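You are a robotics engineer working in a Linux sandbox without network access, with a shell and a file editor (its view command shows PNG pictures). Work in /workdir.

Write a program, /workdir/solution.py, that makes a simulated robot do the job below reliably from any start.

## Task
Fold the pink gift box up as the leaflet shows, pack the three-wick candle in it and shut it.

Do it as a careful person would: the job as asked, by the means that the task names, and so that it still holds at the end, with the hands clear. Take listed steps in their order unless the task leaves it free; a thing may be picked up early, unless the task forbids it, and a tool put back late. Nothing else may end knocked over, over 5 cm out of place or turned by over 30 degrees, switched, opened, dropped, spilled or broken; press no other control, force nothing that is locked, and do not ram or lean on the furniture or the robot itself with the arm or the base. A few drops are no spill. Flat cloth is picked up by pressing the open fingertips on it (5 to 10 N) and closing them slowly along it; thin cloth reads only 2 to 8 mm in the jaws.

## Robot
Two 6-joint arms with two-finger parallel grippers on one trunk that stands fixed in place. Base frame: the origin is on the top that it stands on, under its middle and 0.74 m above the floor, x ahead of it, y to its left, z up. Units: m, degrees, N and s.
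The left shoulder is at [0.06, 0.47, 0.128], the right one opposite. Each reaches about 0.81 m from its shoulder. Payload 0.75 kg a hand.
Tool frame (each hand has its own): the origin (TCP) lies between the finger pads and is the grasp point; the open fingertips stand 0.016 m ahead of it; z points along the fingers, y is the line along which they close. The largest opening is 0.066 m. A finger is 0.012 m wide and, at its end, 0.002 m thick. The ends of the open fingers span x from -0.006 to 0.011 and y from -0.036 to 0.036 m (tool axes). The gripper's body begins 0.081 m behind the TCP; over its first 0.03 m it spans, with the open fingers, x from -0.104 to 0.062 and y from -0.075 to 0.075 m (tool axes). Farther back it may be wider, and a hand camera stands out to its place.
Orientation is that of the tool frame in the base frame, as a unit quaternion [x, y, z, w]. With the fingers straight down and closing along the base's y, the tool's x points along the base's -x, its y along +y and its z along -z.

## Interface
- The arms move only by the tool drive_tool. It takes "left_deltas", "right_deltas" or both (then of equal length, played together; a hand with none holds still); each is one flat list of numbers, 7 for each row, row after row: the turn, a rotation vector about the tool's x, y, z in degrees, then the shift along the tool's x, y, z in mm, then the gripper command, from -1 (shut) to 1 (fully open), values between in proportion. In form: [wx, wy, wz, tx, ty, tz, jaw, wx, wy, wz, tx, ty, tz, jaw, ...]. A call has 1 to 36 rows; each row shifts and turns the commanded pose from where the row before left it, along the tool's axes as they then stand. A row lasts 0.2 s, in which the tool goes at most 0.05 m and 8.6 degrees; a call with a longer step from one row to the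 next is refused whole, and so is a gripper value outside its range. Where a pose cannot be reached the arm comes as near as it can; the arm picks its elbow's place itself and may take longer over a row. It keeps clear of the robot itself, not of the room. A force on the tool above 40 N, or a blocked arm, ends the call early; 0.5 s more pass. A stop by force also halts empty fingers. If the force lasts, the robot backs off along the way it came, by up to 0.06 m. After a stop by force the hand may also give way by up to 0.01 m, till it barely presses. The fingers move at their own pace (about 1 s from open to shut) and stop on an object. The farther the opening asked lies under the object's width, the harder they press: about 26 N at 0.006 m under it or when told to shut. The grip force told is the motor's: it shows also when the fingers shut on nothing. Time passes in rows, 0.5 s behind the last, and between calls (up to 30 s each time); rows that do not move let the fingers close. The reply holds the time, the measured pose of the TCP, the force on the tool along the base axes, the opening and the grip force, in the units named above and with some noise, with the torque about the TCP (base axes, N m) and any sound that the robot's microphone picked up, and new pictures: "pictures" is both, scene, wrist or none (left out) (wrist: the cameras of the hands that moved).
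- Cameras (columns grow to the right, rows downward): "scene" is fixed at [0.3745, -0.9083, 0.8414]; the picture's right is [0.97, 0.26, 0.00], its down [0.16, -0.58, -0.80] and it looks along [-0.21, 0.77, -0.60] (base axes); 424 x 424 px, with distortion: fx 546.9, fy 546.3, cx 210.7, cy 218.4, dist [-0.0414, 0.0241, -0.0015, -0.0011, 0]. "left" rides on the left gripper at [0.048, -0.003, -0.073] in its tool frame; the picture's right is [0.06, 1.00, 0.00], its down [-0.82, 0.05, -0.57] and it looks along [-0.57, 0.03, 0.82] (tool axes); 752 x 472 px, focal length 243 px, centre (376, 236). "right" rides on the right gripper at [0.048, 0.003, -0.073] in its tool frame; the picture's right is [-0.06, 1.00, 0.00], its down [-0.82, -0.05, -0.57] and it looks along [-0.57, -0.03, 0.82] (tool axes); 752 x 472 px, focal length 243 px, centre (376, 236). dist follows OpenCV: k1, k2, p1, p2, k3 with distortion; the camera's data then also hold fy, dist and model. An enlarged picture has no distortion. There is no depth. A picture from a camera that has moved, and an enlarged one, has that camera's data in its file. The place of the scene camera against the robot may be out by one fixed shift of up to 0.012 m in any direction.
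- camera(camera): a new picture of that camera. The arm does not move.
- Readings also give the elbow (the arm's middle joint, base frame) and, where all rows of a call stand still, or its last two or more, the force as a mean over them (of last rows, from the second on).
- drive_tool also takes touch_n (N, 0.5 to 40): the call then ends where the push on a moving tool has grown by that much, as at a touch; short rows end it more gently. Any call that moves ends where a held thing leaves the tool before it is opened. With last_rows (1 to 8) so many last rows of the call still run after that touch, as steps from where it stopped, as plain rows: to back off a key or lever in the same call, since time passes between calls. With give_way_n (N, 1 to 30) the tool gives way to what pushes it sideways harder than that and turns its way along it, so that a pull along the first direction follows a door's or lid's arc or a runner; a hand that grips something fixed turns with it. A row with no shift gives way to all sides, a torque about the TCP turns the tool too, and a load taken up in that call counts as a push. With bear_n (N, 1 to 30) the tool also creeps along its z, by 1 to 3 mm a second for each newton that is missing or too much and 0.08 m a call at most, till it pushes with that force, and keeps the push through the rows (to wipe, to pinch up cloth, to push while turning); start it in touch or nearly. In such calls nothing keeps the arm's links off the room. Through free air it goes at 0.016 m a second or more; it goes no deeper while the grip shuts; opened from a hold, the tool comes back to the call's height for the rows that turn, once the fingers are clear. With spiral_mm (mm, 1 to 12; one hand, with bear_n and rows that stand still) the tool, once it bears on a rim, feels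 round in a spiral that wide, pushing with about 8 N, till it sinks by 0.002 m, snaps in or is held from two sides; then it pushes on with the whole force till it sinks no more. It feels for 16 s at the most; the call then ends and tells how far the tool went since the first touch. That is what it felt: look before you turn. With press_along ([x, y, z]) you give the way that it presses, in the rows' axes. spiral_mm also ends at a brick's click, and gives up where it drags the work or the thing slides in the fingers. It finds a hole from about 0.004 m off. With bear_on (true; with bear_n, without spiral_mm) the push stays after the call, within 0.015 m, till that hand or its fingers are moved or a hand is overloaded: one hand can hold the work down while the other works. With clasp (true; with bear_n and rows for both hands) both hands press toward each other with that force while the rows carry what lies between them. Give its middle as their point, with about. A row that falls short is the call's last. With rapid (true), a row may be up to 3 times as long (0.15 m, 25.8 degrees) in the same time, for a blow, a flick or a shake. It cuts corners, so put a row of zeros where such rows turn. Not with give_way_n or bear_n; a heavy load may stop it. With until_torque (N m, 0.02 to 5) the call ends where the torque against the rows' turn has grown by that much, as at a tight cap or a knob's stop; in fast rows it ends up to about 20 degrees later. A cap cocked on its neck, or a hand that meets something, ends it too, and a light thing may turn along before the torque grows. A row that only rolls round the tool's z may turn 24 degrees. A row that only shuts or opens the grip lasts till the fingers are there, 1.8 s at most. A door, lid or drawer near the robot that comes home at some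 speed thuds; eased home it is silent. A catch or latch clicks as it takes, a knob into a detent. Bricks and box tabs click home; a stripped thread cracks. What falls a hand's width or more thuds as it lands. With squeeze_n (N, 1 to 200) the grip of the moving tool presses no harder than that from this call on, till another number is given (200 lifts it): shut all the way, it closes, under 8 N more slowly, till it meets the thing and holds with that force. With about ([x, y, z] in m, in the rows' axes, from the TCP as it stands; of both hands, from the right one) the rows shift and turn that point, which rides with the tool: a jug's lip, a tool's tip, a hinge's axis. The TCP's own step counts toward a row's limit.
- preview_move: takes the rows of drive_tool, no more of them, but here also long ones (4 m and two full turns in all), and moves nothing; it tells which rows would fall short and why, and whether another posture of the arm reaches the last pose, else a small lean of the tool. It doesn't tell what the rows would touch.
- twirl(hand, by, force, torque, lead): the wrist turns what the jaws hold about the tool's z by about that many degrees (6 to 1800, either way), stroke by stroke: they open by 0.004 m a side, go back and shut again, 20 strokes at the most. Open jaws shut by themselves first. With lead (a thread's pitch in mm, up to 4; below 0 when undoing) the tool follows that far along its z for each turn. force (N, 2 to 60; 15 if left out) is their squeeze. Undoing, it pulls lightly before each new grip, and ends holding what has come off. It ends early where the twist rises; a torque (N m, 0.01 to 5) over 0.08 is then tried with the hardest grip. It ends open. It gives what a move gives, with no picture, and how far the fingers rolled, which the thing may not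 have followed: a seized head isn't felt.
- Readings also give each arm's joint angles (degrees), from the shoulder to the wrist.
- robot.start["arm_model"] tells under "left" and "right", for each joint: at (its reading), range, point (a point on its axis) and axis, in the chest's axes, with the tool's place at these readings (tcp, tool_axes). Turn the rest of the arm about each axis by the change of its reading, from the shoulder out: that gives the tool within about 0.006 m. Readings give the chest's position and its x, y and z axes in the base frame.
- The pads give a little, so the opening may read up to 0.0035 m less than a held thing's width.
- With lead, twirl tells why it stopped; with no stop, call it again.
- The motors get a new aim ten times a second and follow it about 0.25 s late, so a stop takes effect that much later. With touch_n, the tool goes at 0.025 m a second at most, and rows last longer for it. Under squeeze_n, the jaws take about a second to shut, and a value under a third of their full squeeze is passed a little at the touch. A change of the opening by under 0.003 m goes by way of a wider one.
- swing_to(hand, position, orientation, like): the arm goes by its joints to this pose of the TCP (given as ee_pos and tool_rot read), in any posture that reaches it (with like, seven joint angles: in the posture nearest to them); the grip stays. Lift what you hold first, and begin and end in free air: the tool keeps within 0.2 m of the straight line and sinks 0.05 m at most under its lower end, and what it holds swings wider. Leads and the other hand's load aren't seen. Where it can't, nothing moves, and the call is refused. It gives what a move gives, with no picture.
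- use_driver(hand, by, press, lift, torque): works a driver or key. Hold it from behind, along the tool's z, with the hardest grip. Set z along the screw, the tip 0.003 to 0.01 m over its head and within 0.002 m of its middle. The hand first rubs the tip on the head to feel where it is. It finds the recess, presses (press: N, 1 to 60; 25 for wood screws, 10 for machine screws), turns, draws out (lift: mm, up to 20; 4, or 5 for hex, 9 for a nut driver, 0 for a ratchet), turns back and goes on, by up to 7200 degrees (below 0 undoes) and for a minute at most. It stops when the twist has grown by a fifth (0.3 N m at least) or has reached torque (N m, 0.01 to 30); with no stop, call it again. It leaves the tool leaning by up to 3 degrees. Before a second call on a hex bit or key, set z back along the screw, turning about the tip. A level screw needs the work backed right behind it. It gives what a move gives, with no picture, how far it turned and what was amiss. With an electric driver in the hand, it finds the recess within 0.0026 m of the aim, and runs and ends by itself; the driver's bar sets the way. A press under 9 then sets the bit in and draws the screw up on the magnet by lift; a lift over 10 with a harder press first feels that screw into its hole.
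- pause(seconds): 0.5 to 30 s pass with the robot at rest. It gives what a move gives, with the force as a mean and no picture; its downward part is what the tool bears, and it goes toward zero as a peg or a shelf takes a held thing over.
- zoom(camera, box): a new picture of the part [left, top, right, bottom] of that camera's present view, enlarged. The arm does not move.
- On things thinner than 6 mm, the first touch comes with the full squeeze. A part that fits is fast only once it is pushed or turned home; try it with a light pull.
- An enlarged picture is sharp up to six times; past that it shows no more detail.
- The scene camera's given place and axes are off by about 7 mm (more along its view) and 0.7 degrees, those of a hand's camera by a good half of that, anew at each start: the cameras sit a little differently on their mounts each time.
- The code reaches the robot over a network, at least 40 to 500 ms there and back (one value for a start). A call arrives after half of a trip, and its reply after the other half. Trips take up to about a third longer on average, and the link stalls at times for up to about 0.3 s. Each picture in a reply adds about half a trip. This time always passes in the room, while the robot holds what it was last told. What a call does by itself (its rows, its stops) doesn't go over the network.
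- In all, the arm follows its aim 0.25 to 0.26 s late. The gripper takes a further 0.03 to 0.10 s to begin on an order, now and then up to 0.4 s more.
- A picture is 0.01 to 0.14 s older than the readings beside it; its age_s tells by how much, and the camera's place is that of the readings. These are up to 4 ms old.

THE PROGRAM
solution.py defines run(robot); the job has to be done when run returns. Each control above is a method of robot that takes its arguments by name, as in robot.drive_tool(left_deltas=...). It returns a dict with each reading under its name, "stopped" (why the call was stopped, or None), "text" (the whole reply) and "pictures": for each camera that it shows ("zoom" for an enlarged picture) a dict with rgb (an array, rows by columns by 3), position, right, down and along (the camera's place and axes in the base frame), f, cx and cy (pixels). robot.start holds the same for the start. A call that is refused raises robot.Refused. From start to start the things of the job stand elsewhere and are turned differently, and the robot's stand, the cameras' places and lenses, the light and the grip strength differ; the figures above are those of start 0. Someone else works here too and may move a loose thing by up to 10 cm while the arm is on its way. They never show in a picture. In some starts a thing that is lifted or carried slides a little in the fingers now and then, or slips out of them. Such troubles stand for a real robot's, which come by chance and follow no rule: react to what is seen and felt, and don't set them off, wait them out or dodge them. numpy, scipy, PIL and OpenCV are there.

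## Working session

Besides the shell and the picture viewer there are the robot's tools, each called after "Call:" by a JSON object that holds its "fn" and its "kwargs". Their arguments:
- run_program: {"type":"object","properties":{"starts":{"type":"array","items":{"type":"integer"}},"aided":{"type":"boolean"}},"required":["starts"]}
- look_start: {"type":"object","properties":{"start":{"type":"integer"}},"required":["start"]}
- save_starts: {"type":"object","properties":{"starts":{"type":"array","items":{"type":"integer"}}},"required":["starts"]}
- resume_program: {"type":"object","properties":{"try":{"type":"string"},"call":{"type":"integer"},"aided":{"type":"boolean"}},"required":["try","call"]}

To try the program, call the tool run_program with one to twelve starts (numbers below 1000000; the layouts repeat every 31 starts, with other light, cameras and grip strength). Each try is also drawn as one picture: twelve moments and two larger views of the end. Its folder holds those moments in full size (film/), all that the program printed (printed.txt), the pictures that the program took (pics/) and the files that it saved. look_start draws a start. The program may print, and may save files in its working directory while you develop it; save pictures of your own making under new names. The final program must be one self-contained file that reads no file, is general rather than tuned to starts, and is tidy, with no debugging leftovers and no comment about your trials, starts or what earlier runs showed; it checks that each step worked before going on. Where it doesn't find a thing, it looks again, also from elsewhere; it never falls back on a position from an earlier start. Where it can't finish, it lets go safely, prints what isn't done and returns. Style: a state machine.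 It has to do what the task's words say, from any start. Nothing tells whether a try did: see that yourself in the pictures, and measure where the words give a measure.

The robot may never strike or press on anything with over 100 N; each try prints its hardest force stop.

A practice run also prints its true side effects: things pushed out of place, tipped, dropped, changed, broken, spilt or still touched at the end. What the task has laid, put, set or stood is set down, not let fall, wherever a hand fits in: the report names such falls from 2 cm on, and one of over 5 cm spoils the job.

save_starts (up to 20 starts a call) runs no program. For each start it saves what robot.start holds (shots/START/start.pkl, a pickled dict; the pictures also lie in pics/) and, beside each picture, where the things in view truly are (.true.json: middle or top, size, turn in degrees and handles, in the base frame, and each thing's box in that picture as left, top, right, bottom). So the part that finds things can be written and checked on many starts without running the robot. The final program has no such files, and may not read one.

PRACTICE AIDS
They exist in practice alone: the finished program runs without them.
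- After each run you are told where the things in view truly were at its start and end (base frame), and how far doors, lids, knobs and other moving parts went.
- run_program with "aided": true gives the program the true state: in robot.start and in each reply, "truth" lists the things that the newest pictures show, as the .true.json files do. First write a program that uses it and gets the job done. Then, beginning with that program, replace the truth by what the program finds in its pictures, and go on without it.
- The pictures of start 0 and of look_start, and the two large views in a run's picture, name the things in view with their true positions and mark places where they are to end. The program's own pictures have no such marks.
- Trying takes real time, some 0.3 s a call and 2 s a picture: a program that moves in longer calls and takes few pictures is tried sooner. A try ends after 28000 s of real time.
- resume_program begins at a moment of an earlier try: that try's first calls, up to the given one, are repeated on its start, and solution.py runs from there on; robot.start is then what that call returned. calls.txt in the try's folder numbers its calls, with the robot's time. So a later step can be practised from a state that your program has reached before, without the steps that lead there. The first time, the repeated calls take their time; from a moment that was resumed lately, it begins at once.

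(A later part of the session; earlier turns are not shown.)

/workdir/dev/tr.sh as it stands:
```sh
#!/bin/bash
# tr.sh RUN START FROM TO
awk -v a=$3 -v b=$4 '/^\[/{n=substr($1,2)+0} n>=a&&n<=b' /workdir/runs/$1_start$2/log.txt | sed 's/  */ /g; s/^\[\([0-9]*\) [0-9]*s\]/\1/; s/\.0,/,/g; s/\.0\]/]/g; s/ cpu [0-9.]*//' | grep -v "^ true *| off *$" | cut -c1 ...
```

Call:
{"fn": "run_program", "kwargs": {"starts": [6,29,13,11,9,17,0,8], "aided": true}}

```text
start 6: the program ran to its end; ended at 542 s after 278 calls; force stops 0; side effects: none; picture: runs/068_start6/film.png
truly, at the start (base frame, m): pink gift box middle [0.197, 0.041, 0.002], turned 58.0 degrees; three-wick candle middle [0.078, 0.297, 0.017], turned 7.0 degrees; pink gift box inside top [0.193, 0.043, 0.003], turned 58.0 degrees; pink gift box right inner wall middle [0.288, 0.189, 0.002], turned to 0.0 degrees (shut 90.0, open 0.0); pink gift box right wall top middle [0.273, 0.164, 0.002], turned to 0.0 degrees (shut 90.0, open 0.0); pink gift box right back ear middle [0.187, 0.175, 0.002], turned to 0.0 degrees (shut 90.0, open 0.0); pink gift box right lid wing middle [0.111, 0.207, 0.002], turned to 0.0 degrees (shut 90.0, open 0.0); pink gift box right outer wall middle [0.257, 0.139, 0.002], turned to -0.0 degrees (shut 90.0, open 0.0)
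truly, at the end (base frame, m): pink gift box middle [0.207, 0.005, 0.002], turned 92.0 degrees; three-wick candle middle [0.078, 0.297, 0.017], turned 7.0 degrees; pink gift box inside top [0.203, 0.005, 0.003], turned 92.0 degrees; pink gift box left wall top middle [0.212, -0.117, 0.047], turned to 31.9 degrees (shut 90.0, open 0.0); pink gift box left inner wall middle [0.211, -0.094, 0.061], turned to 70.3 degrees (shut 90.0, open 0.0); pink gift box right inner wall middle [0.2, 0.179, 0.002], turned to -0.0 degrees (shut 90.0, open 0.0); pink gift box right front ear middle [0.243, 0.095, 0.033], turned to 82.1 degrees (shut 90.0, open 0.0); pink gift box left lid wing middle [0.131, -0.093, 0.105], turned to 20.2 degrees (shut 90.0, open 0.0); pink gift box right wall top middle [0.201, 0.15, 0.002], turned to 0.4 degrees (shut 90.0, open 0.0); pink gift box right lid wing middle [0.117, 0.097, 0.103], turned to 0.1 degrees (shut 90.0, open 0.0); pink gift box left outer wall middle [0.212, -0.1, 0.022], turned to 51.4 degrees (shut 90.0, open 0.0); pink gift box left front ear middle [0.25, -0.081, 0.033], turned to 83.8 degrees (shut 90.0, open 0.0); pink gift box right outer wall middle [0.202, 0.12, 0.002], turned to 0.4 degrees (shut 90.0, open 0.0); pink gift box right back ear middle [0.164, 0.093, 0.033], turned to 78.9 degrees (shut 90.0, open 0.0); pink gift box left back ear middle [0.171, -0.087, 0.032], turned to 76.8 degrees (shut 90.0, open 0.0); pink gift box front wall middle [0.269, 0.008, 0.026], turned to 72.1 degrees (shut 90.0, open 0.0)
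truly, parts that move: pink gift box right inner wall turns from 90 (shut) to 0 (open) degrees: 0 at the start, 0 to 0 on the way, -0 at the end; pink gift box right wall top turns from 90 (shut) to 0 (open) degrees: 0 at the start, 0 to 0.9 on the way, 0.4 at the end; pink gift box right back ear turns from 90 (shut) to 0 (open) degrees: 0 at the start, -45.1 to 156.5 on the way, 78.9 at the end; pink gift box right lid wing turns from 90 (shut) to 0 (open) degrees: 0 at the start, 0 to 0.1 on the way, 0.1 at the end; pink gift box right outer wall turns from 90 (shut) to 0 (open) degrees: -0 at the start, -0.1 to 1 on the way, 0.4 at the end; pink gift box right front ear turns from 90 (shut) to 0 (open) degrees: -0 at the start, -2.1 to 162.7 on the way, 82.1 at the end; pink gift box back wall turns from 90 (shut) to 0 (open) degrees: -0 at the start, -0.1 to 153.6 on the way, 71.1 at the end; pink gift box front wall turns from 90 (shut) to 0 (open) degrees: 0 at the start, -0.1 to 137.6 on the way, 72.1 at the end

start 29: the program ran to its end; ended at 620 s after 289 calls; force stops 0; side effects: none; picture: runs/068_start29/film.png
truly, at the start (base frame, m): pink gift box middle [0.222, -0.014, 0.002], turned 89.0 degrees; three-wick candle middle [0.108, 0.269, 0.017], turned 28.0 degrees; pink gift box inside top [0.218, -0.014, 0.003], turned 89.0 degrees; pink gift box left front ear middle [0.3, -0.123, 0.002], turned to -0.0 degrees (shut 90.0, open 0.0); pink gift box front wall middle [0.302, -0.014, 0.002], turned to 0.0 degrees (shut 90.0, open 0.0); pink gift box left outer wall middle [0.22, -0.129, 0.002], turned to -0.0 degrees (shut 90.0, open 0.0); pink gift box left wall top middle [0.22, -0.158, 0.002], turned to 0.0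 degrees (shut 90.0, open 0.0); pink gift box right front ear middle [0.302, 0.094, 0.002], turned to -0.0 degrees (shut 90.0, open 0.0); pink gift box left inner wall middle [0.22, -0.188, 0.002], turned to 0.0 degrees (shut 90.0, open 0.0); pink gift box left back ear middle [0.141, -0.121, 0.002], turned to 0.0 degrees (shut 90.0, open 0.0); pink gift box right outer wall middle [0.223, 0.101, 0.002], turned to -0.0 degrees (shut 90.0, open 0.0); pink gift box back wall middle [0.141, -0.013, 0.002], turned to -0.0 degrees (shut 90.0, open 0.0); pink gift box right inner wall middle [0.223, 0.161, 0.002], turned to 0.0 degrees (shut 90.0, open 0.0); pink gift box right wall top middle [0.223, 0.131, 0.002], turned to 0.0 degrees (shut 90.0, open 0.0); pink gift box right back ear middle [0.143, 0.096, 0.002], turned to 0.0 degrees (shut 90.0, open 0.0); pink gift box left lid wing middle [0.06, -0.108, 0.002], turned to 0.0 degrees (shut 90.0, open 0.0)
truly, at the end (base frame, m): pink gift box middle [0.217, 0.005, 0.002], turned 91.0 degrees; three-wick candle middle [0.04, 0.252, 0.017], turned 29.0 degrees; pink gift box inside top [0.213, 0.005, 0.003], turned 91.0 degrees; pink gift box left wall top middle [0.218, -0.117, 0.046], turned to 29.2 degrees (shut 90.0, open 0.0); pink gift box left inner wall middle [0.218, -0.096, 0.064], turned to 66.9 degrees (shut 90.0, open 0.0); pink gift box right inner wall middle [0.215, 0.179, 0.003], turned to -0.0 degrees (shut 90.0, open 0.0); pink gift box right front ear middle [0.255, 0.093, 0.033], turned to 84.7 degrees (shut 90.0, open 0.0); pink gift box right wall top middle [0.215, 0.15, 0.002], turned to 0.3 degrees (shut 90.0, open 0.0); pink gift box left lid wing middle [0.141, -0.085, 0.107], turned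 to 48.1 degrees (shut 90.0, open 0.0); pink gift box right lid wing middle [0.125, 0.1, 0.102], turned to 0.0 degrees (shut 90.0, open 0.0); pink gift box left outer wall middle [0.218, -0.1, 0.022], turned to 50.8 degrees (shut 90.0, open 0.0); pink gift box left front ear middle [0.257, -0.082, 0.033], turned to 84.4 degrees (shut 90.0, open 0.0); pink gift box right outer wall middle [0.216, 0.12, 0.002], turned to 0.6 degrees (shut 90.0, open 0.0); pink gift box right back ear middle [0.175, 0.094, 0.033], turned to 79.7 degrees (shut 90.0, open 0.0); pink gift box left back ear middle [0.177, -0.084, 0.033], turned to 81.0 degrees (shut 90.0, open 0.0); pink gift box front wall middle [0.279, 0.006, 0.027], turned to 72.6 degrees (shut 90.0, open 0.0)
truly, parts that move: pink gift box left front ear turns from 90 (shut) to 0 (open) degrees: -0 at the start, -25.6 to 163.5 on the way, 84.4 at the end; pink gift box front wall turns from 90 (shut) to 0 (open) degrees: 0 at the start, 0 to 137.5 on the way, 72.6 at the end; pink gift box left outer wall turns from 90 (shut) to 0 (open) degrees: -0 at the start, -0.1 to 90.5 on the way, 50.8 at the end; pink gift box left wall top turns from 90 (shut) to 0 (open) degrees: 0 at the start, 0 to 49.8 on the way, 29.2 at the end; pink gift box right front ear turns from 90 (shut) to 0 (open) degrees: -0 at the start, -2 to 165.4 on the way, 84.7 at the end; pink gift box left inner wall turns from 90 (shut) to 0 (open) degrees: 0 at the start, -0.1 to 114.5 on the way, 66.9 at the end; pink gift box left back ear turns from 90 (shut) to 0 (open) degrees: 0 at the start, -32.7 to 157.9 on the way, 81 at the end; pink gift box right outer wall turns from 90 (shut) to 0 (open) degrees: -0 at the start, -0.1 to 1 on the way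, 0.6 at the end

start 13: the program ran to its end; ended at 645 s after 289 calls; force stops 0; side effects: none; picture: runs/068_start13/film.png
truly, at the start (base frame, m): pink gift box middle [0.149, -0.143, 0.002], turned 55.0 degrees; three-wick candle middle [0.079, 0.267, 0.017], turned 147.0 degrees; pink gift box inside top [0.146, -0.141, 0.003], turned 55.0 degrees; pink gift box right inner wall middle [0.249, 0.0, 0.002], turned to 0.0 degrees (shut 90.0, open 0.0); pink gift box right wall top middle [0.232, -0.024, 0.002], turned to 0.0 degrees (shut 90.0, open 0.0); pink gift box right outer wall middle [0.215, -0.049, 0.002], turned to -0.0 degrees (shut 90.0, open 0.0); pink gift box right front ear middle [0.276, -0.1, 0.002], turned to -0.0 degrees (shut 90.0, open 0.0); pink gift box right back ear middle [0.146, -0.009, 0.002], turned to 0.0 degrees (shut 90.0, open 0.0); pink gift box right lid wing middle [0.072, 0.027, 0.002], turned to 0.0 degrees (shut 90.0, open 0.0); pink gift box front wall middle [0.215, -0.189, 0.002], turned to 0.0 degrees (shut 90.0, open 0.0); pink gift box back wall middle [0.083, -0.097, 0.002], turned to -0.0 degrees (shut 90.0, open 0.0); pink gift box lid middle [0.018, -0.053, 0.002], turned to -0.0 degrees (shut 90.0, open 0.0); pink gift box left front ear middle [0.152, -0.278, 0.002], turned to -0.0 degrees (shut 90.0, open 0.0); pink gift box left outer wall middle [0.084, -0.238, 0.002], turned to -0.0 degrees (shut 90.0, open 0.0); pink gift box left back ear middle [0.022, -0.187, 0.002], turned to 0.0 degrees (shut 90.0, open 0.0); pink gift box left lid wing middle [-0.037, -0.131, 0.002], turned to 0.0 degrees (shut 90.0, open 0.0)
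truly, at the end (base frame, m): pink gift box middle [0.211, 0.009, 0.002], turned 92.0 degrees; three-wick candle middle [0.03, 0.25, 0.017], turned 29.0 degrees; pink gift box inside top [0.207, 0.009, 0.003], turned 92.0 degrees; pink gift box left wall top middle [0.214, -0.11, 0.048], turned to 32.6 degrees (shut 90.0, open 0.0); pink gift box right lid wing middle [0.139, 0.103, 0.107], turned to 0.1 degrees (shut 90.0, open 0.0); pink gift box left inner wall middle [0.214, -0.086, 0.06], turned to 74.3 degrees (shut 90.0, open 0.0); pink gift box right inner wall middle [0.206, 0.183, 0.002], turned to -0.1 degrees (shut 90.0, open 0.0); pink gift box left lid wing middle [0.16, -0.079, 0.109], turned to 59.3 degrees (shut 90.0, open 0.0); pink gift box right front ear middle [0.248, 0.098, 0.032], turned to 82.0 degrees (shut 90.0, open 0.0); pink gift box right wall top middle [0.207, 0.154, 0.002], turned to 0.3 degrees (shut 90.0, open 0.0); pink gift box right outer wall middle [0.208, 0.124, 0.002], turned to 0.3 degrees (shut 90.0, open 0.0); pink gift box left outer wall middle [0.214, -0.095, 0.023], turned to 54.4 degrees (shut 90.0, open 0.0); pink gift box right back ear middle [0.174, 0.098, 0.03], turned to 77.2 degrees (shut 90.0, open 0.0); pink gift box left front ear middle [0.252, -0.077, 0.033], turned to 84.8 degrees (shut 90.0, open 0.0); pink gift box left back ear middle [0.179, -0.081, 0.03], turned to 80.8 degrees (shut 90.0, open 0.0); pink gift box lid middle [0.141, 0.007, 0.106], turned to -0.1 degrees (shut 90.0, open 0.0)
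truly, parts that move: pink gift box right inner wall turns from 90 (shut) to 0 (open) degrees: 0 at the start, -0.1 to 0 on the way, -0.1 at the end; pink gift box right wall top turns from 90 (shut) to 0 (open) degrees: 0 at the start, 0 to 0.8 on the way, 0.3 at the end; pink gift box right outer wall turns from 90 (shut) to 0 (open) degrees: -0 at the start, -0.5 to 2.4 on the way, 0.3 at the end; pink gift box right front ear turns from 90 (shut) to 0 (open) degrees: -0 at the start, -2.3 to 162.8 on the way, 82 at the end; pink gift box right back ear turns from 90 (shut) to 0 (open) degrees: 0 at the start, -58.1 to 151.1 on the way, 77.2 at the end; pink gift box right lid wing turns from 90 (shut) to 0 (open) degrees: 0 at the start, 0 to 0.2 on the way, 0.1 at the end; pink gift box front wall turns from 90 (shut) to 0 (open) degrees: 0 at the start, 0 to 137.3 on the way, 72.8 at the end; pink gift box back wall turns from 90 (shut) to 0 (open) degrees: -0 at the start, -0 to 156 on the way, 82.5 at the end

start 11: the program ran to its end; ended at 589 s after 297 calls; force stops 0; side effects: none; picture: runs/068_start11/film.png
truly, at the start (base frame, m): pink gift box middle [0.198, -0.065, 0.002], turned 121.0 degrees; three-wick candle middle [0.241, 0.304, 0.017], turned 40.0 degrees; pink gift box left front ear middle [0.321, -0.117, 0.002], turned to -0.0 degrees (shut 90.0, open 0.0); pink gift box front wall middle [0.266, -0.024, 0.002], turned to 0.0 degrees (shut 90.0, open 0.0); pink gift box left outer wall middle [0.257, -0.164, 0.002], turned to -0.0 degrees (shut 90.0, open 0.0); pink gift box left wall top middle [0.272, -0.189, 0.002], turned to 0.0 degrees (shut 90.0, open 0.0); pink gift box left inner wall middle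 [0.287, -0.214, 0.002], turned to 0.0 degrees (shut 90.0, open 0.0); pink gift box left back ear middle [0.185, -0.199, 0.002], turned to 0.0 degrees (shut 90.0, open 0.0); pink gift box right front ear middle [0.21, 0.069, 0.002], turned to -0.0 degrees (shut 90.0, open 0.0); pink gift box back wall middle [0.128, -0.106, 0.002], turned to -0.0 degrees (shut 90.0, open 0.0); pink gift box right outer wall middle [0.139, 0.034, 0.002], turned to -0.0 degrees (shut 90.0, open 0.0); pink gift box left lid wing middle [0.109, -0.23, 0.002], turned to 0.0 degrees (shut 90.0, open 0.0); pink gift box right back ear middle [0.074, -0.013, 0.002], turned to 0.0 degrees (shut 90.0, open 0.0); pink gift box lid middle [0.061, -0.147, 0.002], turned to -0.0 degrees (shut 90.0, open 0.0); pink gift box tuck flap middle [-0.004, -0.186, 0.002], turned to -0.0 degrees (shut 90.0, open 0.0)
truly, at the end (base frame, m): pink gift box middle [0.208, 0.001, 0.002], turned 90.0 degrees; three-wick candle middle [0.029, 0.249, 0.017], turned -150.0 degrees; pink gift box inside top [0.204, 0.001, 0.003], turned 90.0 degrees; pink gift box left wall top middle [0.209, -0.121, 0.046], turned to 29.3 degrees (shut 90.0, open 0.0); pink gift box left inner wall middle [0.209, -0.1, 0.064], turned to 66.2 degrees (shut 90.0, open 0.0); pink gift box right inner wall middle [0.207, 0.175, 0.002], turned to -0.0 degrees (shut 90.0, open 0.0); pink gift box right front ear middle [0.247, 0.089, 0.033], turned to 84.7 degrees (shut 90.0, open 0.0); pink gift box right wall top middle [0.207, 0.146, 0.002], turned to 0.4 degrees (shut 90.0, open 0.0); pink gift box left lid wing middle [0.125, -0.094, 0.104], turned to 27.6 degrees (shut 90.0, open 0.0); pink gift box left front ear middle [0.249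, -0.086, 0.033], turned to 83.6 degrees (shut 90.0, open 0.0); pink gift box left outer wall middle [0.209, -0.104, 0.022], turned to 50.8 degrees (shut 90.0, open 0.0); pink gift box right lid wing middle [0.116, 0.097, 0.101], turned to 0.0 degrees (shut 90.0, open 0.0); pink gift box right outer wall middle [0.207, 0.116, 0.002], turned to 0.4 degrees (shut 90.0, open 0.0); pink gift box right back ear middle [0.166, 0.091, 0.033], turned to 76.5 degrees (shut 90.0, open 0.0); pink gift box left back ear middle [0.167, -0.089, 0.033], turned to 76.8 degrees (shut 90.0, open 0.0); pink gift box front wall middle [0.27, 0.002, 0.026], turned to 71.7 degrees (shut 90.0, open 0.0)
truly, parts that move: pink gift box left front ear turns from 90 (shut) to 0 (open) degrees: -0 at the start, -27 to 164.8 on the way, 83.6 at the end; pink gift box front wall turns from 90 (shut) to 0 (open) degrees: 0 at the start, 0 to 136.7 on the way, 71.7 at the end; pink gift box left outer wall turns from 90 (shut) to 0 (open) degrees: -0 at the start, -0.1 to 90.5 on the way, 50.8 at the end; pink gift box left wall top turns from 90 (shut) to 0 (open) degrees: 0 at the start, 0 to 56.5 on the way, 29.3 at the end; pink gift box left inner wall turns from 90 (shut) to 0 (open) degrees: 0 at the start, 0 to 111.7 on the way, 66.2 at the end; pink gift box left back ear turns from 90 (shut) to 0 (open) degrees: 0 at the start, -45.1 to 151.7 on the way, 76.8 at the end; pink gift box right front ear turns from 90 (shut) to 0 (open) degrees: -0 at the start, -1.3 to 167.5 on the way, 84.7 at the end; pink gift box back wall turns from 90 (shut) to 0 (open) degrees: -0 at the start, -0 to 153.4 on the way, 69.3 at the end

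start 9: the program ran to its end; ended at 617 s after 310 calls; force stops 1, the hardest at 40 N; side effects: none; picture: runs/068_start9/film.png
truly, at the start (base frame, m): pink gift box middle [0.156, -0.062, 0.002], turned 66.0 degrees; three-wick candle middle [0.136, 0.343, 0.017], turned 17.0 degrees; pink gift box inside top [0.153, -0.06, 0.003], turned 66.0 degrees; pink gift box right front ear middle [0.273, 0.004, 0.002], turned to -0.0 degrees (shut 90.0, open 0.0); pink gift box front wall middle [0.229, -0.095, 0.002], turned to 0.0 degrees (shut 90.0, open 0.0); pink gift box right outer wall middle [0.204, 0.043, 0.002], turned to -0.0 degrees (shut 90.0, open 0.0); pink gift box right wall top middle [0.216, 0.07, 0.002], turned to 0.0 degrees (shut 90.0, open 0.0); pink gift box right inner wall middle [0.229, 0.096, 0.002], turned to 0.0 degrees (shut 90.0, open 0.0); pink gift box right back ear middle [0.129, 0.069, 0.002], turned to 0.0 degrees (shut 90.0, open 0.0); pink gift box left front ear middle [0.184, -0.194, 0.002], turned to -0.0 degrees (shut 90.0, open 0.0); pink gift box back wall middle [0.083, -0.029, 0.002], turned to -0.0 degrees (shut 90.0, open 0.0); pink gift box left outer wall middle [0.109, -0.167, 0.002], turned to -0.0 degrees (shut 90.0, open 0.0); pink gift box left wall top middle [0.097, -0.194, 0.002], turned to 0.0 degrees (shut 90.0, open 0.0); pink gift box right lid wing middle [0.05, 0.092, 0.002], turned to 0.0 degrees (shut 90.0, open 0.0); pink gift box left back ear middle [0.04, -0.128, 0.002], turned to 0.0 degrees (shut 90.0, open 0.0); pink gift box lid middle [0.011, 0.004, 0.002], turned to -0.0 degrees (shut 90.0, open 0.0)
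truly, at the end (base frame, m): pink gift box middle [0.213, 0.004, 0.002], turned 91.0 degrees; three-wick candle middle [0.032, 0.249, 0.017], turned -151.0 degrees; pink gift box inside top [0.209, 0.004, 0.003], turned 91.0 degrees; pink gift box left wall top middle [0.215, -0.118, 0.046], turned to 30.1 degrees (shut 90.0, open 0.0); pink gift box left inner wall middle [0.214, -0.097, 0.063], turned to 66.4 degrees (shut 90.0, open 0.0); pink gift box right inner wall middle [0.21, 0.178, 0.002], turned to -0.0 degrees (shut 90.0, open 0.0); pink gift box right front ear middle [0.25, 0.092, 0.033], turned to 84.5 degrees (shut 90.0, open 0.0); pink gift box right wall top middle [0.21, 0.149, 0.002], turned to 0.5 degrees (shut 90.0, open 0.0); pink gift box left lid wing middle [0.135, -0.092, 0.105], turned to 24.8 degrees (shut 90.0, open 0.0); pink gift box right lid wing middle [0.124, 0.099, 0.103], turned to 0.1 degrees (shut 90.0, open 0.0); pink gift box left front ear middle [0.253, -0.082, 0.033], turned to 84.5 degrees (shut 90.0, open 0.0); pink gift box left outer wall middle [0.214, -0.101, 0.022], turned to 50.7 degrees (shut 90.0, open 0.0); pink gift box right outer wall middle [0.211, 0.119, 0.002], turned to 0.4 degrees (shut 90.0, open 0.0); pink gift box right back ear middle [0.171, 0.093, 0.033], turned to 79.1 degrees (shut 90.0, open 0.0); pink gift box left back ear middle [0.174, -0.086, 0.033], turned to 79.3 degrees (shut 90.0, open 0.0); pink gift box front wall middle [0.275, 0.005, 0.027], turned to 72.3 degrees (shut 90.0, open 0.0)
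truly, parts that move: pink gift box right front ear turns from 90 (shut) to 0 (open) degrees: -0 at the start, -2.1 to 165.6 on the way, 84.5 at the end; pink gift box front wall turns from 90 (shut) to 0 (open) degrees: 0 at the start, 0 to 137.3 on the way, 72.3 at the end; pink gift box right outer wall turns from 90 (shut) to 0 (open) degrees: -0 at the start, -0.2 to 1 on the way, 0.4 at the end; pink gift box right wall top turns from 90 (shut) to 0 (open) degrees: 0 at the start, 0 to 1 on the way, 0.5 at the end; pink gift box right inner wall turns from 90 (shut) to 0 (open) degrees: 0 at the start, 0 to 0 on the way, -0 at the end; pink gift box right back ear turns from 90 (shut) to 0 (open) degrees: 0 at the start, -35.4 to 156 on the way, 79.1 at the end; pink gift box left front ear turns from 90 (shut) to 0 (open) degrees: -0 at the start, -26 to 165.9 on the way, 84.5 at the end; pink gift box back wall turns from 90 (shut) to 0 (open) degrees: -0 at the start, -0 to 151.9 on the way, 71 at the end

start 17: the program ran to its end; ended at 576 s after 296 calls; force stops 0; side effects: none; picture: runs/068_start17/film.png
truly, at the start (base frame, m): pink gift box middle [0.159, 0.041, 0.002], turned 64.0 degrees; three-wick candle middle [0.202, 0.293, 0.019], turned -68.0 degrees; pink gift box inside top [0.155, 0.043, 0.003], turned 64.0 degrees; pink gift box front wall middle [0.231, 0.006, 0.002], turned to -0.0 degrees (shut 90.0, open 0.0); pink gift box right front ear middle [0.278, 0.104, 0.002], turned to -0.0 degrees (shut 90.0, open 0.0); pink gift box left front ear middle [0.182, -0.091, 0.002], turned to -0.0 degrees (shut 90.0, open 0.0); pink gift box right outer wall middle [0.21, 0.145, 0.002], turned to 0.0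 degrees (shut 90.0, open 0.0); pink gift box right wall top middle [0.223, 0.172, 0.002], turned to -0.0 degrees (shut 90.0, open 0.0); pink gift box left outer wall middle [0.108, -0.062, 0.002], turned to -0.0 degrees (shut 90.0, open 0.0); pink gift box right inner wall middle [0.236, 0.198, 0.002], turned to -0.0 degrees (shut 90.0, open 0.0); pink gift box left wall top middle [0.095, -0.089, 0.002], turned to -0.0 degrees (shut 90.0, open 0.0); pink gift box back wall middle [0.087, 0.077, 0.002], turned to 0.0 degrees (shut 90.0, open 0.0); pink gift box right back ear middle [0.136, 0.174, 0.002], turned to 0.0 degrees (shut 90.0, open 0.0); pink gift box left inner wall middle [0.082, -0.115, 0.002], turned to -0.0 degrees (shut 90.0, open 0.0); pink gift box left back ear middle [0.04, -0.021, 0.002], turned to 0.0 degrees (shut 90.0, open 0.0); pink gift box lid middle [0.016, 0.112, 0.002], turned to 0.0 degrees (shut 90.0, open 0.0)
truly, at the end (base frame, m): pink gift box middle [0.21, 0.007, 0.002], turned 91.0 degrees; three-wick candle middle [0.254, 0.432, 0.017], turned -90.0 degrees; pink gift box inside top [0.206, 0.007, 0.003], turned 91.0 degrees; pink gift box left wall top middle [0.211, -0.115, 0.046], turned to 30.3 degrees (shut 90.0, open 0.0); pink gift box left inner wall middle [0.211, -0.093, 0.063], turned to 66.3 degrees (shut 90.0, open 0.0); pink gift box right inner wall middle [0.207, 0.182, 0.002], turned to -0.1 degrees (shut 90.0, open 0.0); pink gift box right front ear middle [0.248, 0.096, 0.033], turned to 82.5 degrees (shut 90.0, open 0.0); pink gift box right wall top middle [0.207, 0.152, 0.002], turned to 0.5 degrees (shut 90.0, open 0.0); pink gift box left lid wing middle [0.131, -0.088, 0.105], turned to 25.0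 degrees (shut 90.0, open 0.0); pink gift box right lid wing middle [0.12, 0.102, 0.102], turned to 0.1 degrees (shut 90.0, open 0.0); pink gift box left front ear middle [0.251, -0.08, 0.033], turned to 81.9 degrees (shut 90.0, open 0.0); pink gift box left outer wall middle [0.211, -0.098, 0.022], turned to 50.8 degrees (shut 90.0, open 0.0); pink gift box right outer wall middle [0.208, 0.122, 0.002], turned to 0.3 degrees (shut 90.0, open 0.0); pink gift box right back ear middle [0.168, 0.096, 0.033], turned to 78.6 degrees (shut 90.0, open 0.0); pink gift box left back ear middle [0.171, -0.084, 0.033], turned to 76.0 degrees (shut 90.0, open 0.0); pink gift box front wall middle [0.272, 0.008, 0.026], turned to 72.1 degrees (shut 90.0, open 0.0)
truly, parts that move: pink gift box front wall turns from 90 (shut) to 0 (open) degrees: -0 at the start, -0.2 to 137.6 on the way, 72.1 at the end; pink gift box right front ear turns from 90 (shut) to 0 (open) degrees: -0 at the start, -2.2 to 163.2 on the way, 82.5 at the end; pink gift box left front ear turns from 90 (shut) to 0 (open) degrees: -0 at the start, -26 to 161.1 on the way, 81.9 at the end; pink gift box right outer wall turns from 90 (shut) to 0 (open) degrees: 0 at the start, -0.1 to 1 on the way, 0.3 at the end; pink gift box right wall top turns from 90 (shut) to 0 (open) degrees: -0 at the start, -0.1 to 1.3 on the way, 0.5 at the end; pink gift box left outer wall turns from 90 (shut) to 0 (open) degrees: -0 at the start, -0.1 to 90.5 on the way, 50.8 at the end; pink gift box right inner wall turns from 90 (shut) to 0 (open) degrees: -0 at the start, -0.1 to -0 on the way, -0.1 at the end; pink gift box left wall top turns from 90 (shut) to 0 (open) degrees: -0 at the start, -0 to 51 on the way, 30.3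 at the end

start 0: the program ran to its end; ended at 656 s after 298 calls; force stops 0; side effects: none; picture: runs/068_start0/film.png
truly, at the start (base frame, m): pink gift box middle [0.174, -0.029, 0.002], turned 104.0 degrees; three-wick candle middle [0.165, 0.278, 0.017], turned 38.0 degrees; pink gift box inside top [0.17, -0.03, 0.003], turned 104.0 degrees; pink gift box left front ear middle [0.276, -0.116, 0.002], turned to -0.0 degrees (shut 90.0, open 0.0); pink gift box front wall middle [0.251, -0.01, 0.002], turned to 0.0 degrees (shut 90.0, open 0.0); pink gift box left outer wall middle [0.201, -0.141, 0.002], turned to -0.0 degrees (shut 90.0, open 0.0); pink gift box left wall top middle [0.208, -0.17, 0.002], turned to 0.0 degrees (shut 90.0, open 0.0); pink gift box left inner wall middle [0.215, -0.199, 0.002], turned to 0.0 degrees (shut 90.0, open 0.0); pink gift box right front ear middle [0.225, 0.095, 0.002], turned to -0.0 degrees (shut 90.0, open 0.0); pink gift box left back ear middle [0.122, -0.154, 0.002], turned to 0.0 degrees (shut 90.0, open 0.0); pink gift box right outer wall middle [0.146, 0.082, 0.002], turned to -0.0 degrees (shut 90.0, open 0.0); pink gift box back wall middle [0.095, -0.049, 0.002], turned to -0.0 degrees (shut 90.0, open 0.0); pink gift box right wall top middle [0.139, 0.111, 0.002], turned to 0.0 degrees (shut 90.0, open 0.0); pink gift box right inner wall middle [0.132, 0.14, 0.002], turned to 0.0 degrees (shut 90.0, open 0.0); pink gift box left lid wing middle [0.041, -0.161, 0.002], turned to 0.0 degrees (shut 90.0, open 0.0); pink gift box lid middle [0.019, -0.067, 0.002], turned to -0.0 degrees (shut 90.0, open 0.0)
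truly, at the end (base frame, m): pink gift box middle [0.215, 0.006, 0.002], turned 90.0 degrees; three-wick candle middle [0.031, 0.251, 0.017], turned -150.0 degrees; pink gift box inside top [0.211, 0.006, 0.003], turned 90.0 degrees; pink gift box left wall top middle [0.216, -0.113, 0.048], turned to 31.7 degrees (shut 90.0, open 0.0); pink gift box left inner wall middle [0.216, -0.089, 0.061], turned to 73.2 degrees (shut 90.0, open 0.0); pink gift box right lid wing middle [0.145, 0.102, 0.107], turned to 0.1 degrees (shut 90.0, open 0.0); pink gift box right inner wall middle [0.215, 0.181, 0.003], turned to -0.0 degrees (shut 90.0, open 0.0); pink gift box right front ear middle [0.255, 0.099, 0.032], turned to 72.6 degrees (shut 90.0, open 0.0); pink gift box right wall top middle [0.215, 0.151, 0.002], turned to 0.4 degrees (shut 90.0, open 0.0); pink gift box left outer wall middle [0.216, -0.097, 0.023], turned to 54.4 degrees (shut 90.0, open 0.0); pink gift box left front ear middle [0.255, -0.081, 0.033], turned to 84.6 degrees (shut 90.0, open 0.0); pink gift box right outer wall middle [0.215, 0.121, 0.002], turned to 0.7 degrees (shut 90.0, open 0.0); pink gift box right back ear middle [0.18, 0.096, 0.03], turned to 77.5 degrees (shut 90.0, open 0.0); pink gift box left back ear middle [0.181, -0.082, 0.03], turned to 80.7 degrees (shut 90.0, open 0.0); pink gift box lid middle [0.145, 0.006, 0.106], turned to 0.0 degrees (shut 90.0, open 0.0); pink gift box tuck flap middle [0.134, 0.006, 0.18], turned to -0.0 degrees (shut 90.0, open 0.0)
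truly, parts that move: pink gift box left front ear turns from 90 (shut) to 0 (open) degrees: -0 at the start, -26.1 to 164.4 on the way, 84.6 at the end; pink gift box front wall turns from 90 (shut) to 0 (open) degrees: 0 at the start, 0 to 137.3 on the way, 72.4 at the end; pink gift box left outer wall turns from 90 (shut) to 0 (open) degrees: -0 at the start, -0.1 to 90.6 on the way, 54.4 at the end; pink gift box left wall top turns from 90 (shut) to 0 (open) degrees: 0 at the start, 0 to 58.8 on the way, 31.7 at the end; pink gift box left inner wall turns from 90 (shut) to 0 (open) degrees: 0 at the start, 0 to 123.4 on the way, 73.2 at the end; pink gift box right front ear turns from 90 (shut) to 0 (open) degrees: -0 at the start, -1.6 to 165.7 on the way, 72.6 at the end; pink gift box left back ear turns from 90 (shut) to 0 (open) degrees: 0 at the start, -58.2 to 153 on the way, 80.7 at the end; pink gift box right outer wall turns from 90 (shut) to 0 (open) degrees: -0 at the start, -0.3 to 1.2 on the way, 0.7 at the end

start 8: the program ran to its end; ended at 642 s after 304 calls; force stops 1, the hardest at 40 N; side effects: none; picture: runs/068_start8/film.png
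truly, at the start (base frame, m): pink gift box middle [0.149, 0.124, 0.002], turned 59.0 degrees; three-wick candle middle [0.173, 0.327, 0.019], turned 158.0 degrees; pink gift box inside top [0.145, 0.126, 0.003], turned 59.0 degrees; pink gift box right inner wall middle [0.238, 0.274, 0.002], turned to 0.0 degrees (shut 90.0, open 0.0); pink gift box right wall top middle [0.223, 0.249, 0.002], turned to -0.0 degrees (shut 90.0, open 0.0); pink gift box right outer wall middle [0.208, 0.223, 0.002], turned to -0.0 degrees (shut 90.0, open 0.0); pink gift box right front ear middle [0.272, 0.177, 0.002], turned to -0.0 degrees (shut 90.0, open 0.0); pink gift box right back ear middle [0.136, 0.258, 0.002], turned to 0.0 degrees (shut 90.0, open 0.0); pink gift box right lid wing middle [0.06, 0.289, 0.002], turned to 0.0 degrees (shut 90.0, open 0.0)
truly, at the end (base frame, m): pink gift box middle [0.212, 0.008, 0.002], turned 91.0 degrees; three-wick candle middle [0.247, 0.429, 0.017], turned 91.0 degrees; pink gift box inside top [0.208, 0.008, 0.003], turned 91.0 degrees; pink gift box left wall top middle [0.213, -0.113, 0.047], turned to 30.1 degrees (shut 90.0, open 0.0); pink gift box right lid wing middle [0.14, 0.103, 0.107], turned to 0.1 degrees (shut 90.0, open 0.0); pink gift box left inner wall middle [0.213, -0.09, 0.061], turned to 72.2 degrees (shut 90.0, open 0.0); pink gift box left lid wing middle [0.156, -0.082, 0.109], turned to 51.7 degrees (shut 90.0, open 0.0); pink gift box right inner wall middle [0.21, 0.182, 0.002], turned to -0.0 degrees (shut 90.0, open 0.0); pink gift box right front ear middle [0.25, 0.095, 0.033], turned to 84.9 degrees (shut 90.0, open 0.0); pink gift box right wall top middle [0.211, 0.153, 0.002], turned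 to 0.4 degrees (shut 90.0, open 0.0); pink gift box right outer wall middle [0.211, 0.123, 0.002], turned to 0.4 degrees (shut 90.0, open 0.0); pink gift box left outer wall middle [0.213, -0.097, 0.023], turned to 52.3 degrees (shut 90.0, open 0.0); pink gift box left front ear middle [0.252, -0.08, 0.033], turned to 82.9 degrees (shut 90.0, open 0.0); pink gift box right back ear middle [0.176, 0.097, 0.03], turned to 79.7 degrees (shut 90.0, open 0.0); pink gift box lid middle [0.141, 0.007, 0.106], turned to 0.6 degrees (shut 90.0, open 0.0); pink gift box tuck flap middle [0.129, 0.007, 0.18], turned to 0.0 degrees (shut 90.0, open 0.0)
truly, parts that move: pink gift box right inner wall turns from 90 (shut) to 0 (open) degrees: 0 at the start, 0 to 0 on the way, -0 at the end; pink gift box right wall top turns from 90 (shut) to 0 (open) degrees: -0 at the start, -0 to 1.1 on the way, 0.4 at the end; pink gift box right outer wall turns from 90 (shut) to 0 (open) degrees: -0 at the start, -0.1 to 2.2 on the way, 0.4 at the end; pink gift box right front ear turns from 90 (shut) to 0 (open) degrees: -0 at the start, -1.6 to 166.2 on the way, 84.9 at the end; pink gift box right back ear turns from 90 (shut) to 0 (open) degrees: 0 at the start, -43.6 to 155.3 on the way, 79.7 at the end; pink gift box right lid wing turns from 90 (shut) to 0 (open) degrees: 0 at the start, 0 to 0.1 on the way, 0.1 at the end; pink gift box front wall turns from 90 (shut) to 0 (open) degrees: -0 at the start, -0 to 137.2 on the way, 72.4 at the end; pink gift box back wall turns from 90 (shut) to 0 (open) degrees: 0 at the start, 0 to 153.2 on the way, 80.6 at the end
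```

```bash
cd /workdir; for s in 29 11 0 17 6; do n=$(grep -m1 "== raise_side" runs/068_start$s/log.txt | sed 's/\[\([0-9]*\).*/\1/'); echo "## $s $n"; dev/tr.sh 068 $s $((n+10)) $((n+32)) 130 | grep -E "(raise|roll)_side:.*=|bac="| grep -v true; done
```

```text
## 29 207
218 . raise_side:1209 fro=77 bac=85 box[219, 3, -1] | l g2 e[-1,1,-6] F[-1,2,-9]
220 . raise_side:1212 fro=88 Rout=24 Rtop=8 Rinn=7 box[220, 5, -1] | l g2 e[-1,1,2] F[1,-5,20] | r g50 e[2,0,-1] F[1,-2,-10]
221 . raise_side:1213 Rfear=90 Rout=90 Rtop=50 Rinn=13 Rbear=90 bac=83 | l g2 e[-1,1,2] F[0,1,14] | r g40 e[0,1,-1] F[-7,-11,0]
222 . raise_side:1215 Rfear=85 Rout=47 Rtop=23 Rinn=2 Rbear=81 | l g2 e[-1,1,1] F[0,0,14] | r g40 e[0,0,0] F[9,8,-1]
229 . right_back_wall:1168 Rfear=88 fro=92 Rbear=88 bac=93 Rwin=39 lid=7 | l g2 e[-1,1,1] F[0,0,14] | r g0 e[3,-1,1] F[-9,-9,0]
230 . right_back_wall:1169 fro=89 Rbear=84 bac=88 Rwin=17 lid=2 | l g2 e[-1,2,1] F[-3,1,12] | r g0 e[0,0,0] F[6,9,-2]
237 . roll_side:1244 Rfear=89 Rout=88 Rtop=42 Rinn=90 Rbear=88 bac=70 Rwin=49 | l g2 e[-1,2,1] F[-1,-3,14] | r g46 e[4,3,-5] F[-7,
238 . roll_side:1246 Rtop=39 Rinn=98 | r g38 e[4,-2,2] F[-4,-9,7]
239 . roll_side:1246 Rtop=33 Rinn=108 | r g32 e[6,-4,8] F[10,14,9]
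## 11 215
226 . raise_side:1209 fro=77 bac=86 box[211, 2, 0] | l g2 e[1,2,-5] F[-1,1,-8]
228 . raise_side:1212 fro=89 Rout=24 Rtop=8 Rinn=6 box[213, 2, 0] | l g2 e[1,1,2] F[2,-6,15] | r g51 e[1,2,-3] F[1,1,-10]
229 . raise_side:1213 Rfear=90 Rout=90 Rtop=56 Rinn=12 Rbear=90 bac=81 | l g2 e[1,1,1] F[1,-1,14] | r g40 e[1,1,-5] F[-8,-13,1]
230 . raise_side:1215 Rfear=85 Rout=46 Rtop=26 Rinn=2 Rbear=78 | l g2 e[1,1,1] F[-2,-1,11] | r g40 e[1,0,-1] F[8,7,-2]
237 . right_back_wall:1168 Rfear=88 fro=92 Rout=43 Rbear=88 bac=93 Rwin=36 lid=7 | l g2 e[1,2,1] F[-2,4,13] | r g0 e[2,2,-1] F[-9,
238 . right_back_wall:1169 Rfear=85 fro=89 Rbear=84 bac=89 Rwin=15 lid=2 | l g2 e[1,2,1] F[1,-3,18] | r g0 e[1,2,0] F[7,9,-2]
245 . roll_side:1244 Rfear=89 Rout=88 Rtop=46 Rinn=85 Rbear=89 bac=71 Rwin=32 | l g2 e[1,2,1] F[-3,-3,13] | r g44 e[6,4,-3] F[-6,-
246 . roll_side:1246 Rtop=41 Rinn=97 | r g37 e[5,-1,1] F[-4,-7,6]
247 . roll_side:1246 Rtop=35 Rinn=108 | r g31 e[6,-3,6] F[8,11,8]
## 0 216
227 . raise_side:1209 fro=75 bac=89 box[214, 5, -1] | l g2 e[-1,0,-4] F[-1,2,-8]
229 . raise_side:1212 fro=88 Rout=24 Rtop=8 Rinn=6 box[216, 8, 0] | l g2 e[0,3,0] F[0,-1,14] | r g50 e[1,0,-1] F[0,-1,-9]
230 . raise_side:1213 Rfear=90 Rout=90 Rtop=54 Rinn=13 Rbear=90 bac=84 | l g2 e[1,2,0] F[-1,2,14] | r g41 e[2,1,-4] F[-8,-15,0]
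231 . raise_side:1215 Rfear=85 Rout=47 Rtop=25 Rinn=2 Rbear=80 | l g2 e[1,2,0] F[0,0,16] | r g40 e[2,0,-1] F[8,7,-2]
238 . right_back_wall:1168 Rfear=88 fro=93 Rout=44 Rbear=88 bac=93 Rwin=35 lid=7 | l g2 e[1,2,0] F[-1,4,12] | r g0 e[2,1,1] F[-8,-
239 . right_back_wall:1169 fro=89 Rbear=86 bac=90 Rwin=15 lid=1 | l g2 e[1,2,0] F[-4,6,12] | r g0 e[1,0,1] F[6,9,-1]
246 . roll_side:1244 Rfear=89 Rout=88 Rtop=50 Rinn=81 Rbear=89 bac=72 Rwin=58 | l g2 e[1,2,0] F[-1,-2,14] | r g44 e[4,4,-3] F[-6,-
247 . roll_side:1246 Rtop=46 Rinn=93 | r g38 e[3,-1,1] F[-3,-5,5]
248 . roll_side:1246 Rtop=41 Rinn=104 | r g31 e[5,-3,6] F[9,14,9]
## 17 214
225 . raise_side:1209 fro=77 bac=86 box[211, 6, 0] | l g2 e[-3,1,-6] F[-1,2,-7]
227 . raise_side:1212 fro=89 Rout=25 Rtop=7 Rinn=6 box[215, 9, 0] | l g2 e[-1,4,1] F[0,-2,18] | r g50 e[2,1,-1] F[0,0,-9]
228 . raise_side:1213 Rfear=90 Rout=90 Rtop=51 bac=80 Rinn=13 Rbear=90 | l g2 e[0,3,2] F[-4,7,14] | r g40 e[0,0,-1] F[-8,-13,-1]
229 . raise_side:1215 Rfear=85 Rout=46 Rtop=23 Rinn=2 Rbear=77 | l g2 e[-1,3,2] F[-4,7,14] | r g40 e[-1,1,-1] F[8,7,-1]
236 . right_back_wall:1168 fro=92 Rfear=88 Rout=43 bac=93 Rbear=88 lid=7 Rwin=37 | l g2 e[-1,3,2] F[1,-1,11] | r g0 e[2,1,1] F[-8,
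237 . right_back_wall:1169 fro=90 bac=89 Rbear=84 lid=2 Rwin=15 | l g2 e[-1,3,2] F[0,-2,19] | r g0 e[-1,0,1] F[5,10,0]
244 . roll_side:1244 Rfear=89 Rout=88 Rtop=47 bac=71 Rinn=84 Rbear=89 Rwin=30 | l g2 e[0,3,2] F[-3,-1,12] | r g44 e[6,4,-2] F[-4,-
245 . roll_side:1246 Rtop=43 Rinn=95 | r g36 e[5,-1,2] F[-6,-10,6]
246 . roll_side:1246 Rtop=37 Rinn=107 | r g30 e[7,-3,7] F[9,14,8]
## 6 196
207 . raise_side:1209 bac=86 fro=77 box[205, 4, 0] | l g2 e[-1,2,-5] F[1,0,-8]
209 . raise_side:1212 fro=89 Rout=24 Rinn=6 Rtop=8 box[209, 4, 0] | l g2 e[0,2,2] F[1,-5,17] | r g51 e[2,1,-2] F[0,0,-9]
210 . raise_side:1213 bac=81 Rbear=90 Rout=90 Rfear=90 Rinn=12 Rtop=54 | l g2 e[0,2,2] F[0,0,16] | r g40 e[2,2,-5] F[-8,-12,0]
211 . raise_side:1215 Rbear=78 Rout=46 Rfear=85 Rinn=2 Rtop=24 | l g2 e[0,2,2] F[-4,2,15] | r g40 e[1,1,-1] F[9,6,-2]
218 . right_back_wall:1168 bac=93 fro=92 lid=7 Rbear=88 Rout=43 Rwin=38 Rfear=88 | l g2 e[1,2,2] F[0,1,14] | r g0 e[2,0,0] F[-8,-8
219 . right_back_wall:1169 bac=88 fro=90 lid=1 Rbear=83 Rwin=16 | l g2 e[0,2,2] F[-1,-1,17] | r g0 e[0,0,1] F[6,8,-2]
226 . roll_side:1244 bac=75 Rbear=94 Rout=90 Rwin=20 Rfear=90 Rinn=73 Rtop=56 | l g2 e[1,1,2] F[-3,-2,15] | r g44 e[6,5,-3] F[-6,-
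227 . roll_side:1246 Rbear=89 Rout=88 Rinn=87 Rtop=54 | r g37 e[5,0,-1] F[-6,-7,3]
228 . roll_side:1246 Rinn=100 Rtop=50 | r g28 e[6,-1,3] F[10,14,6]
```

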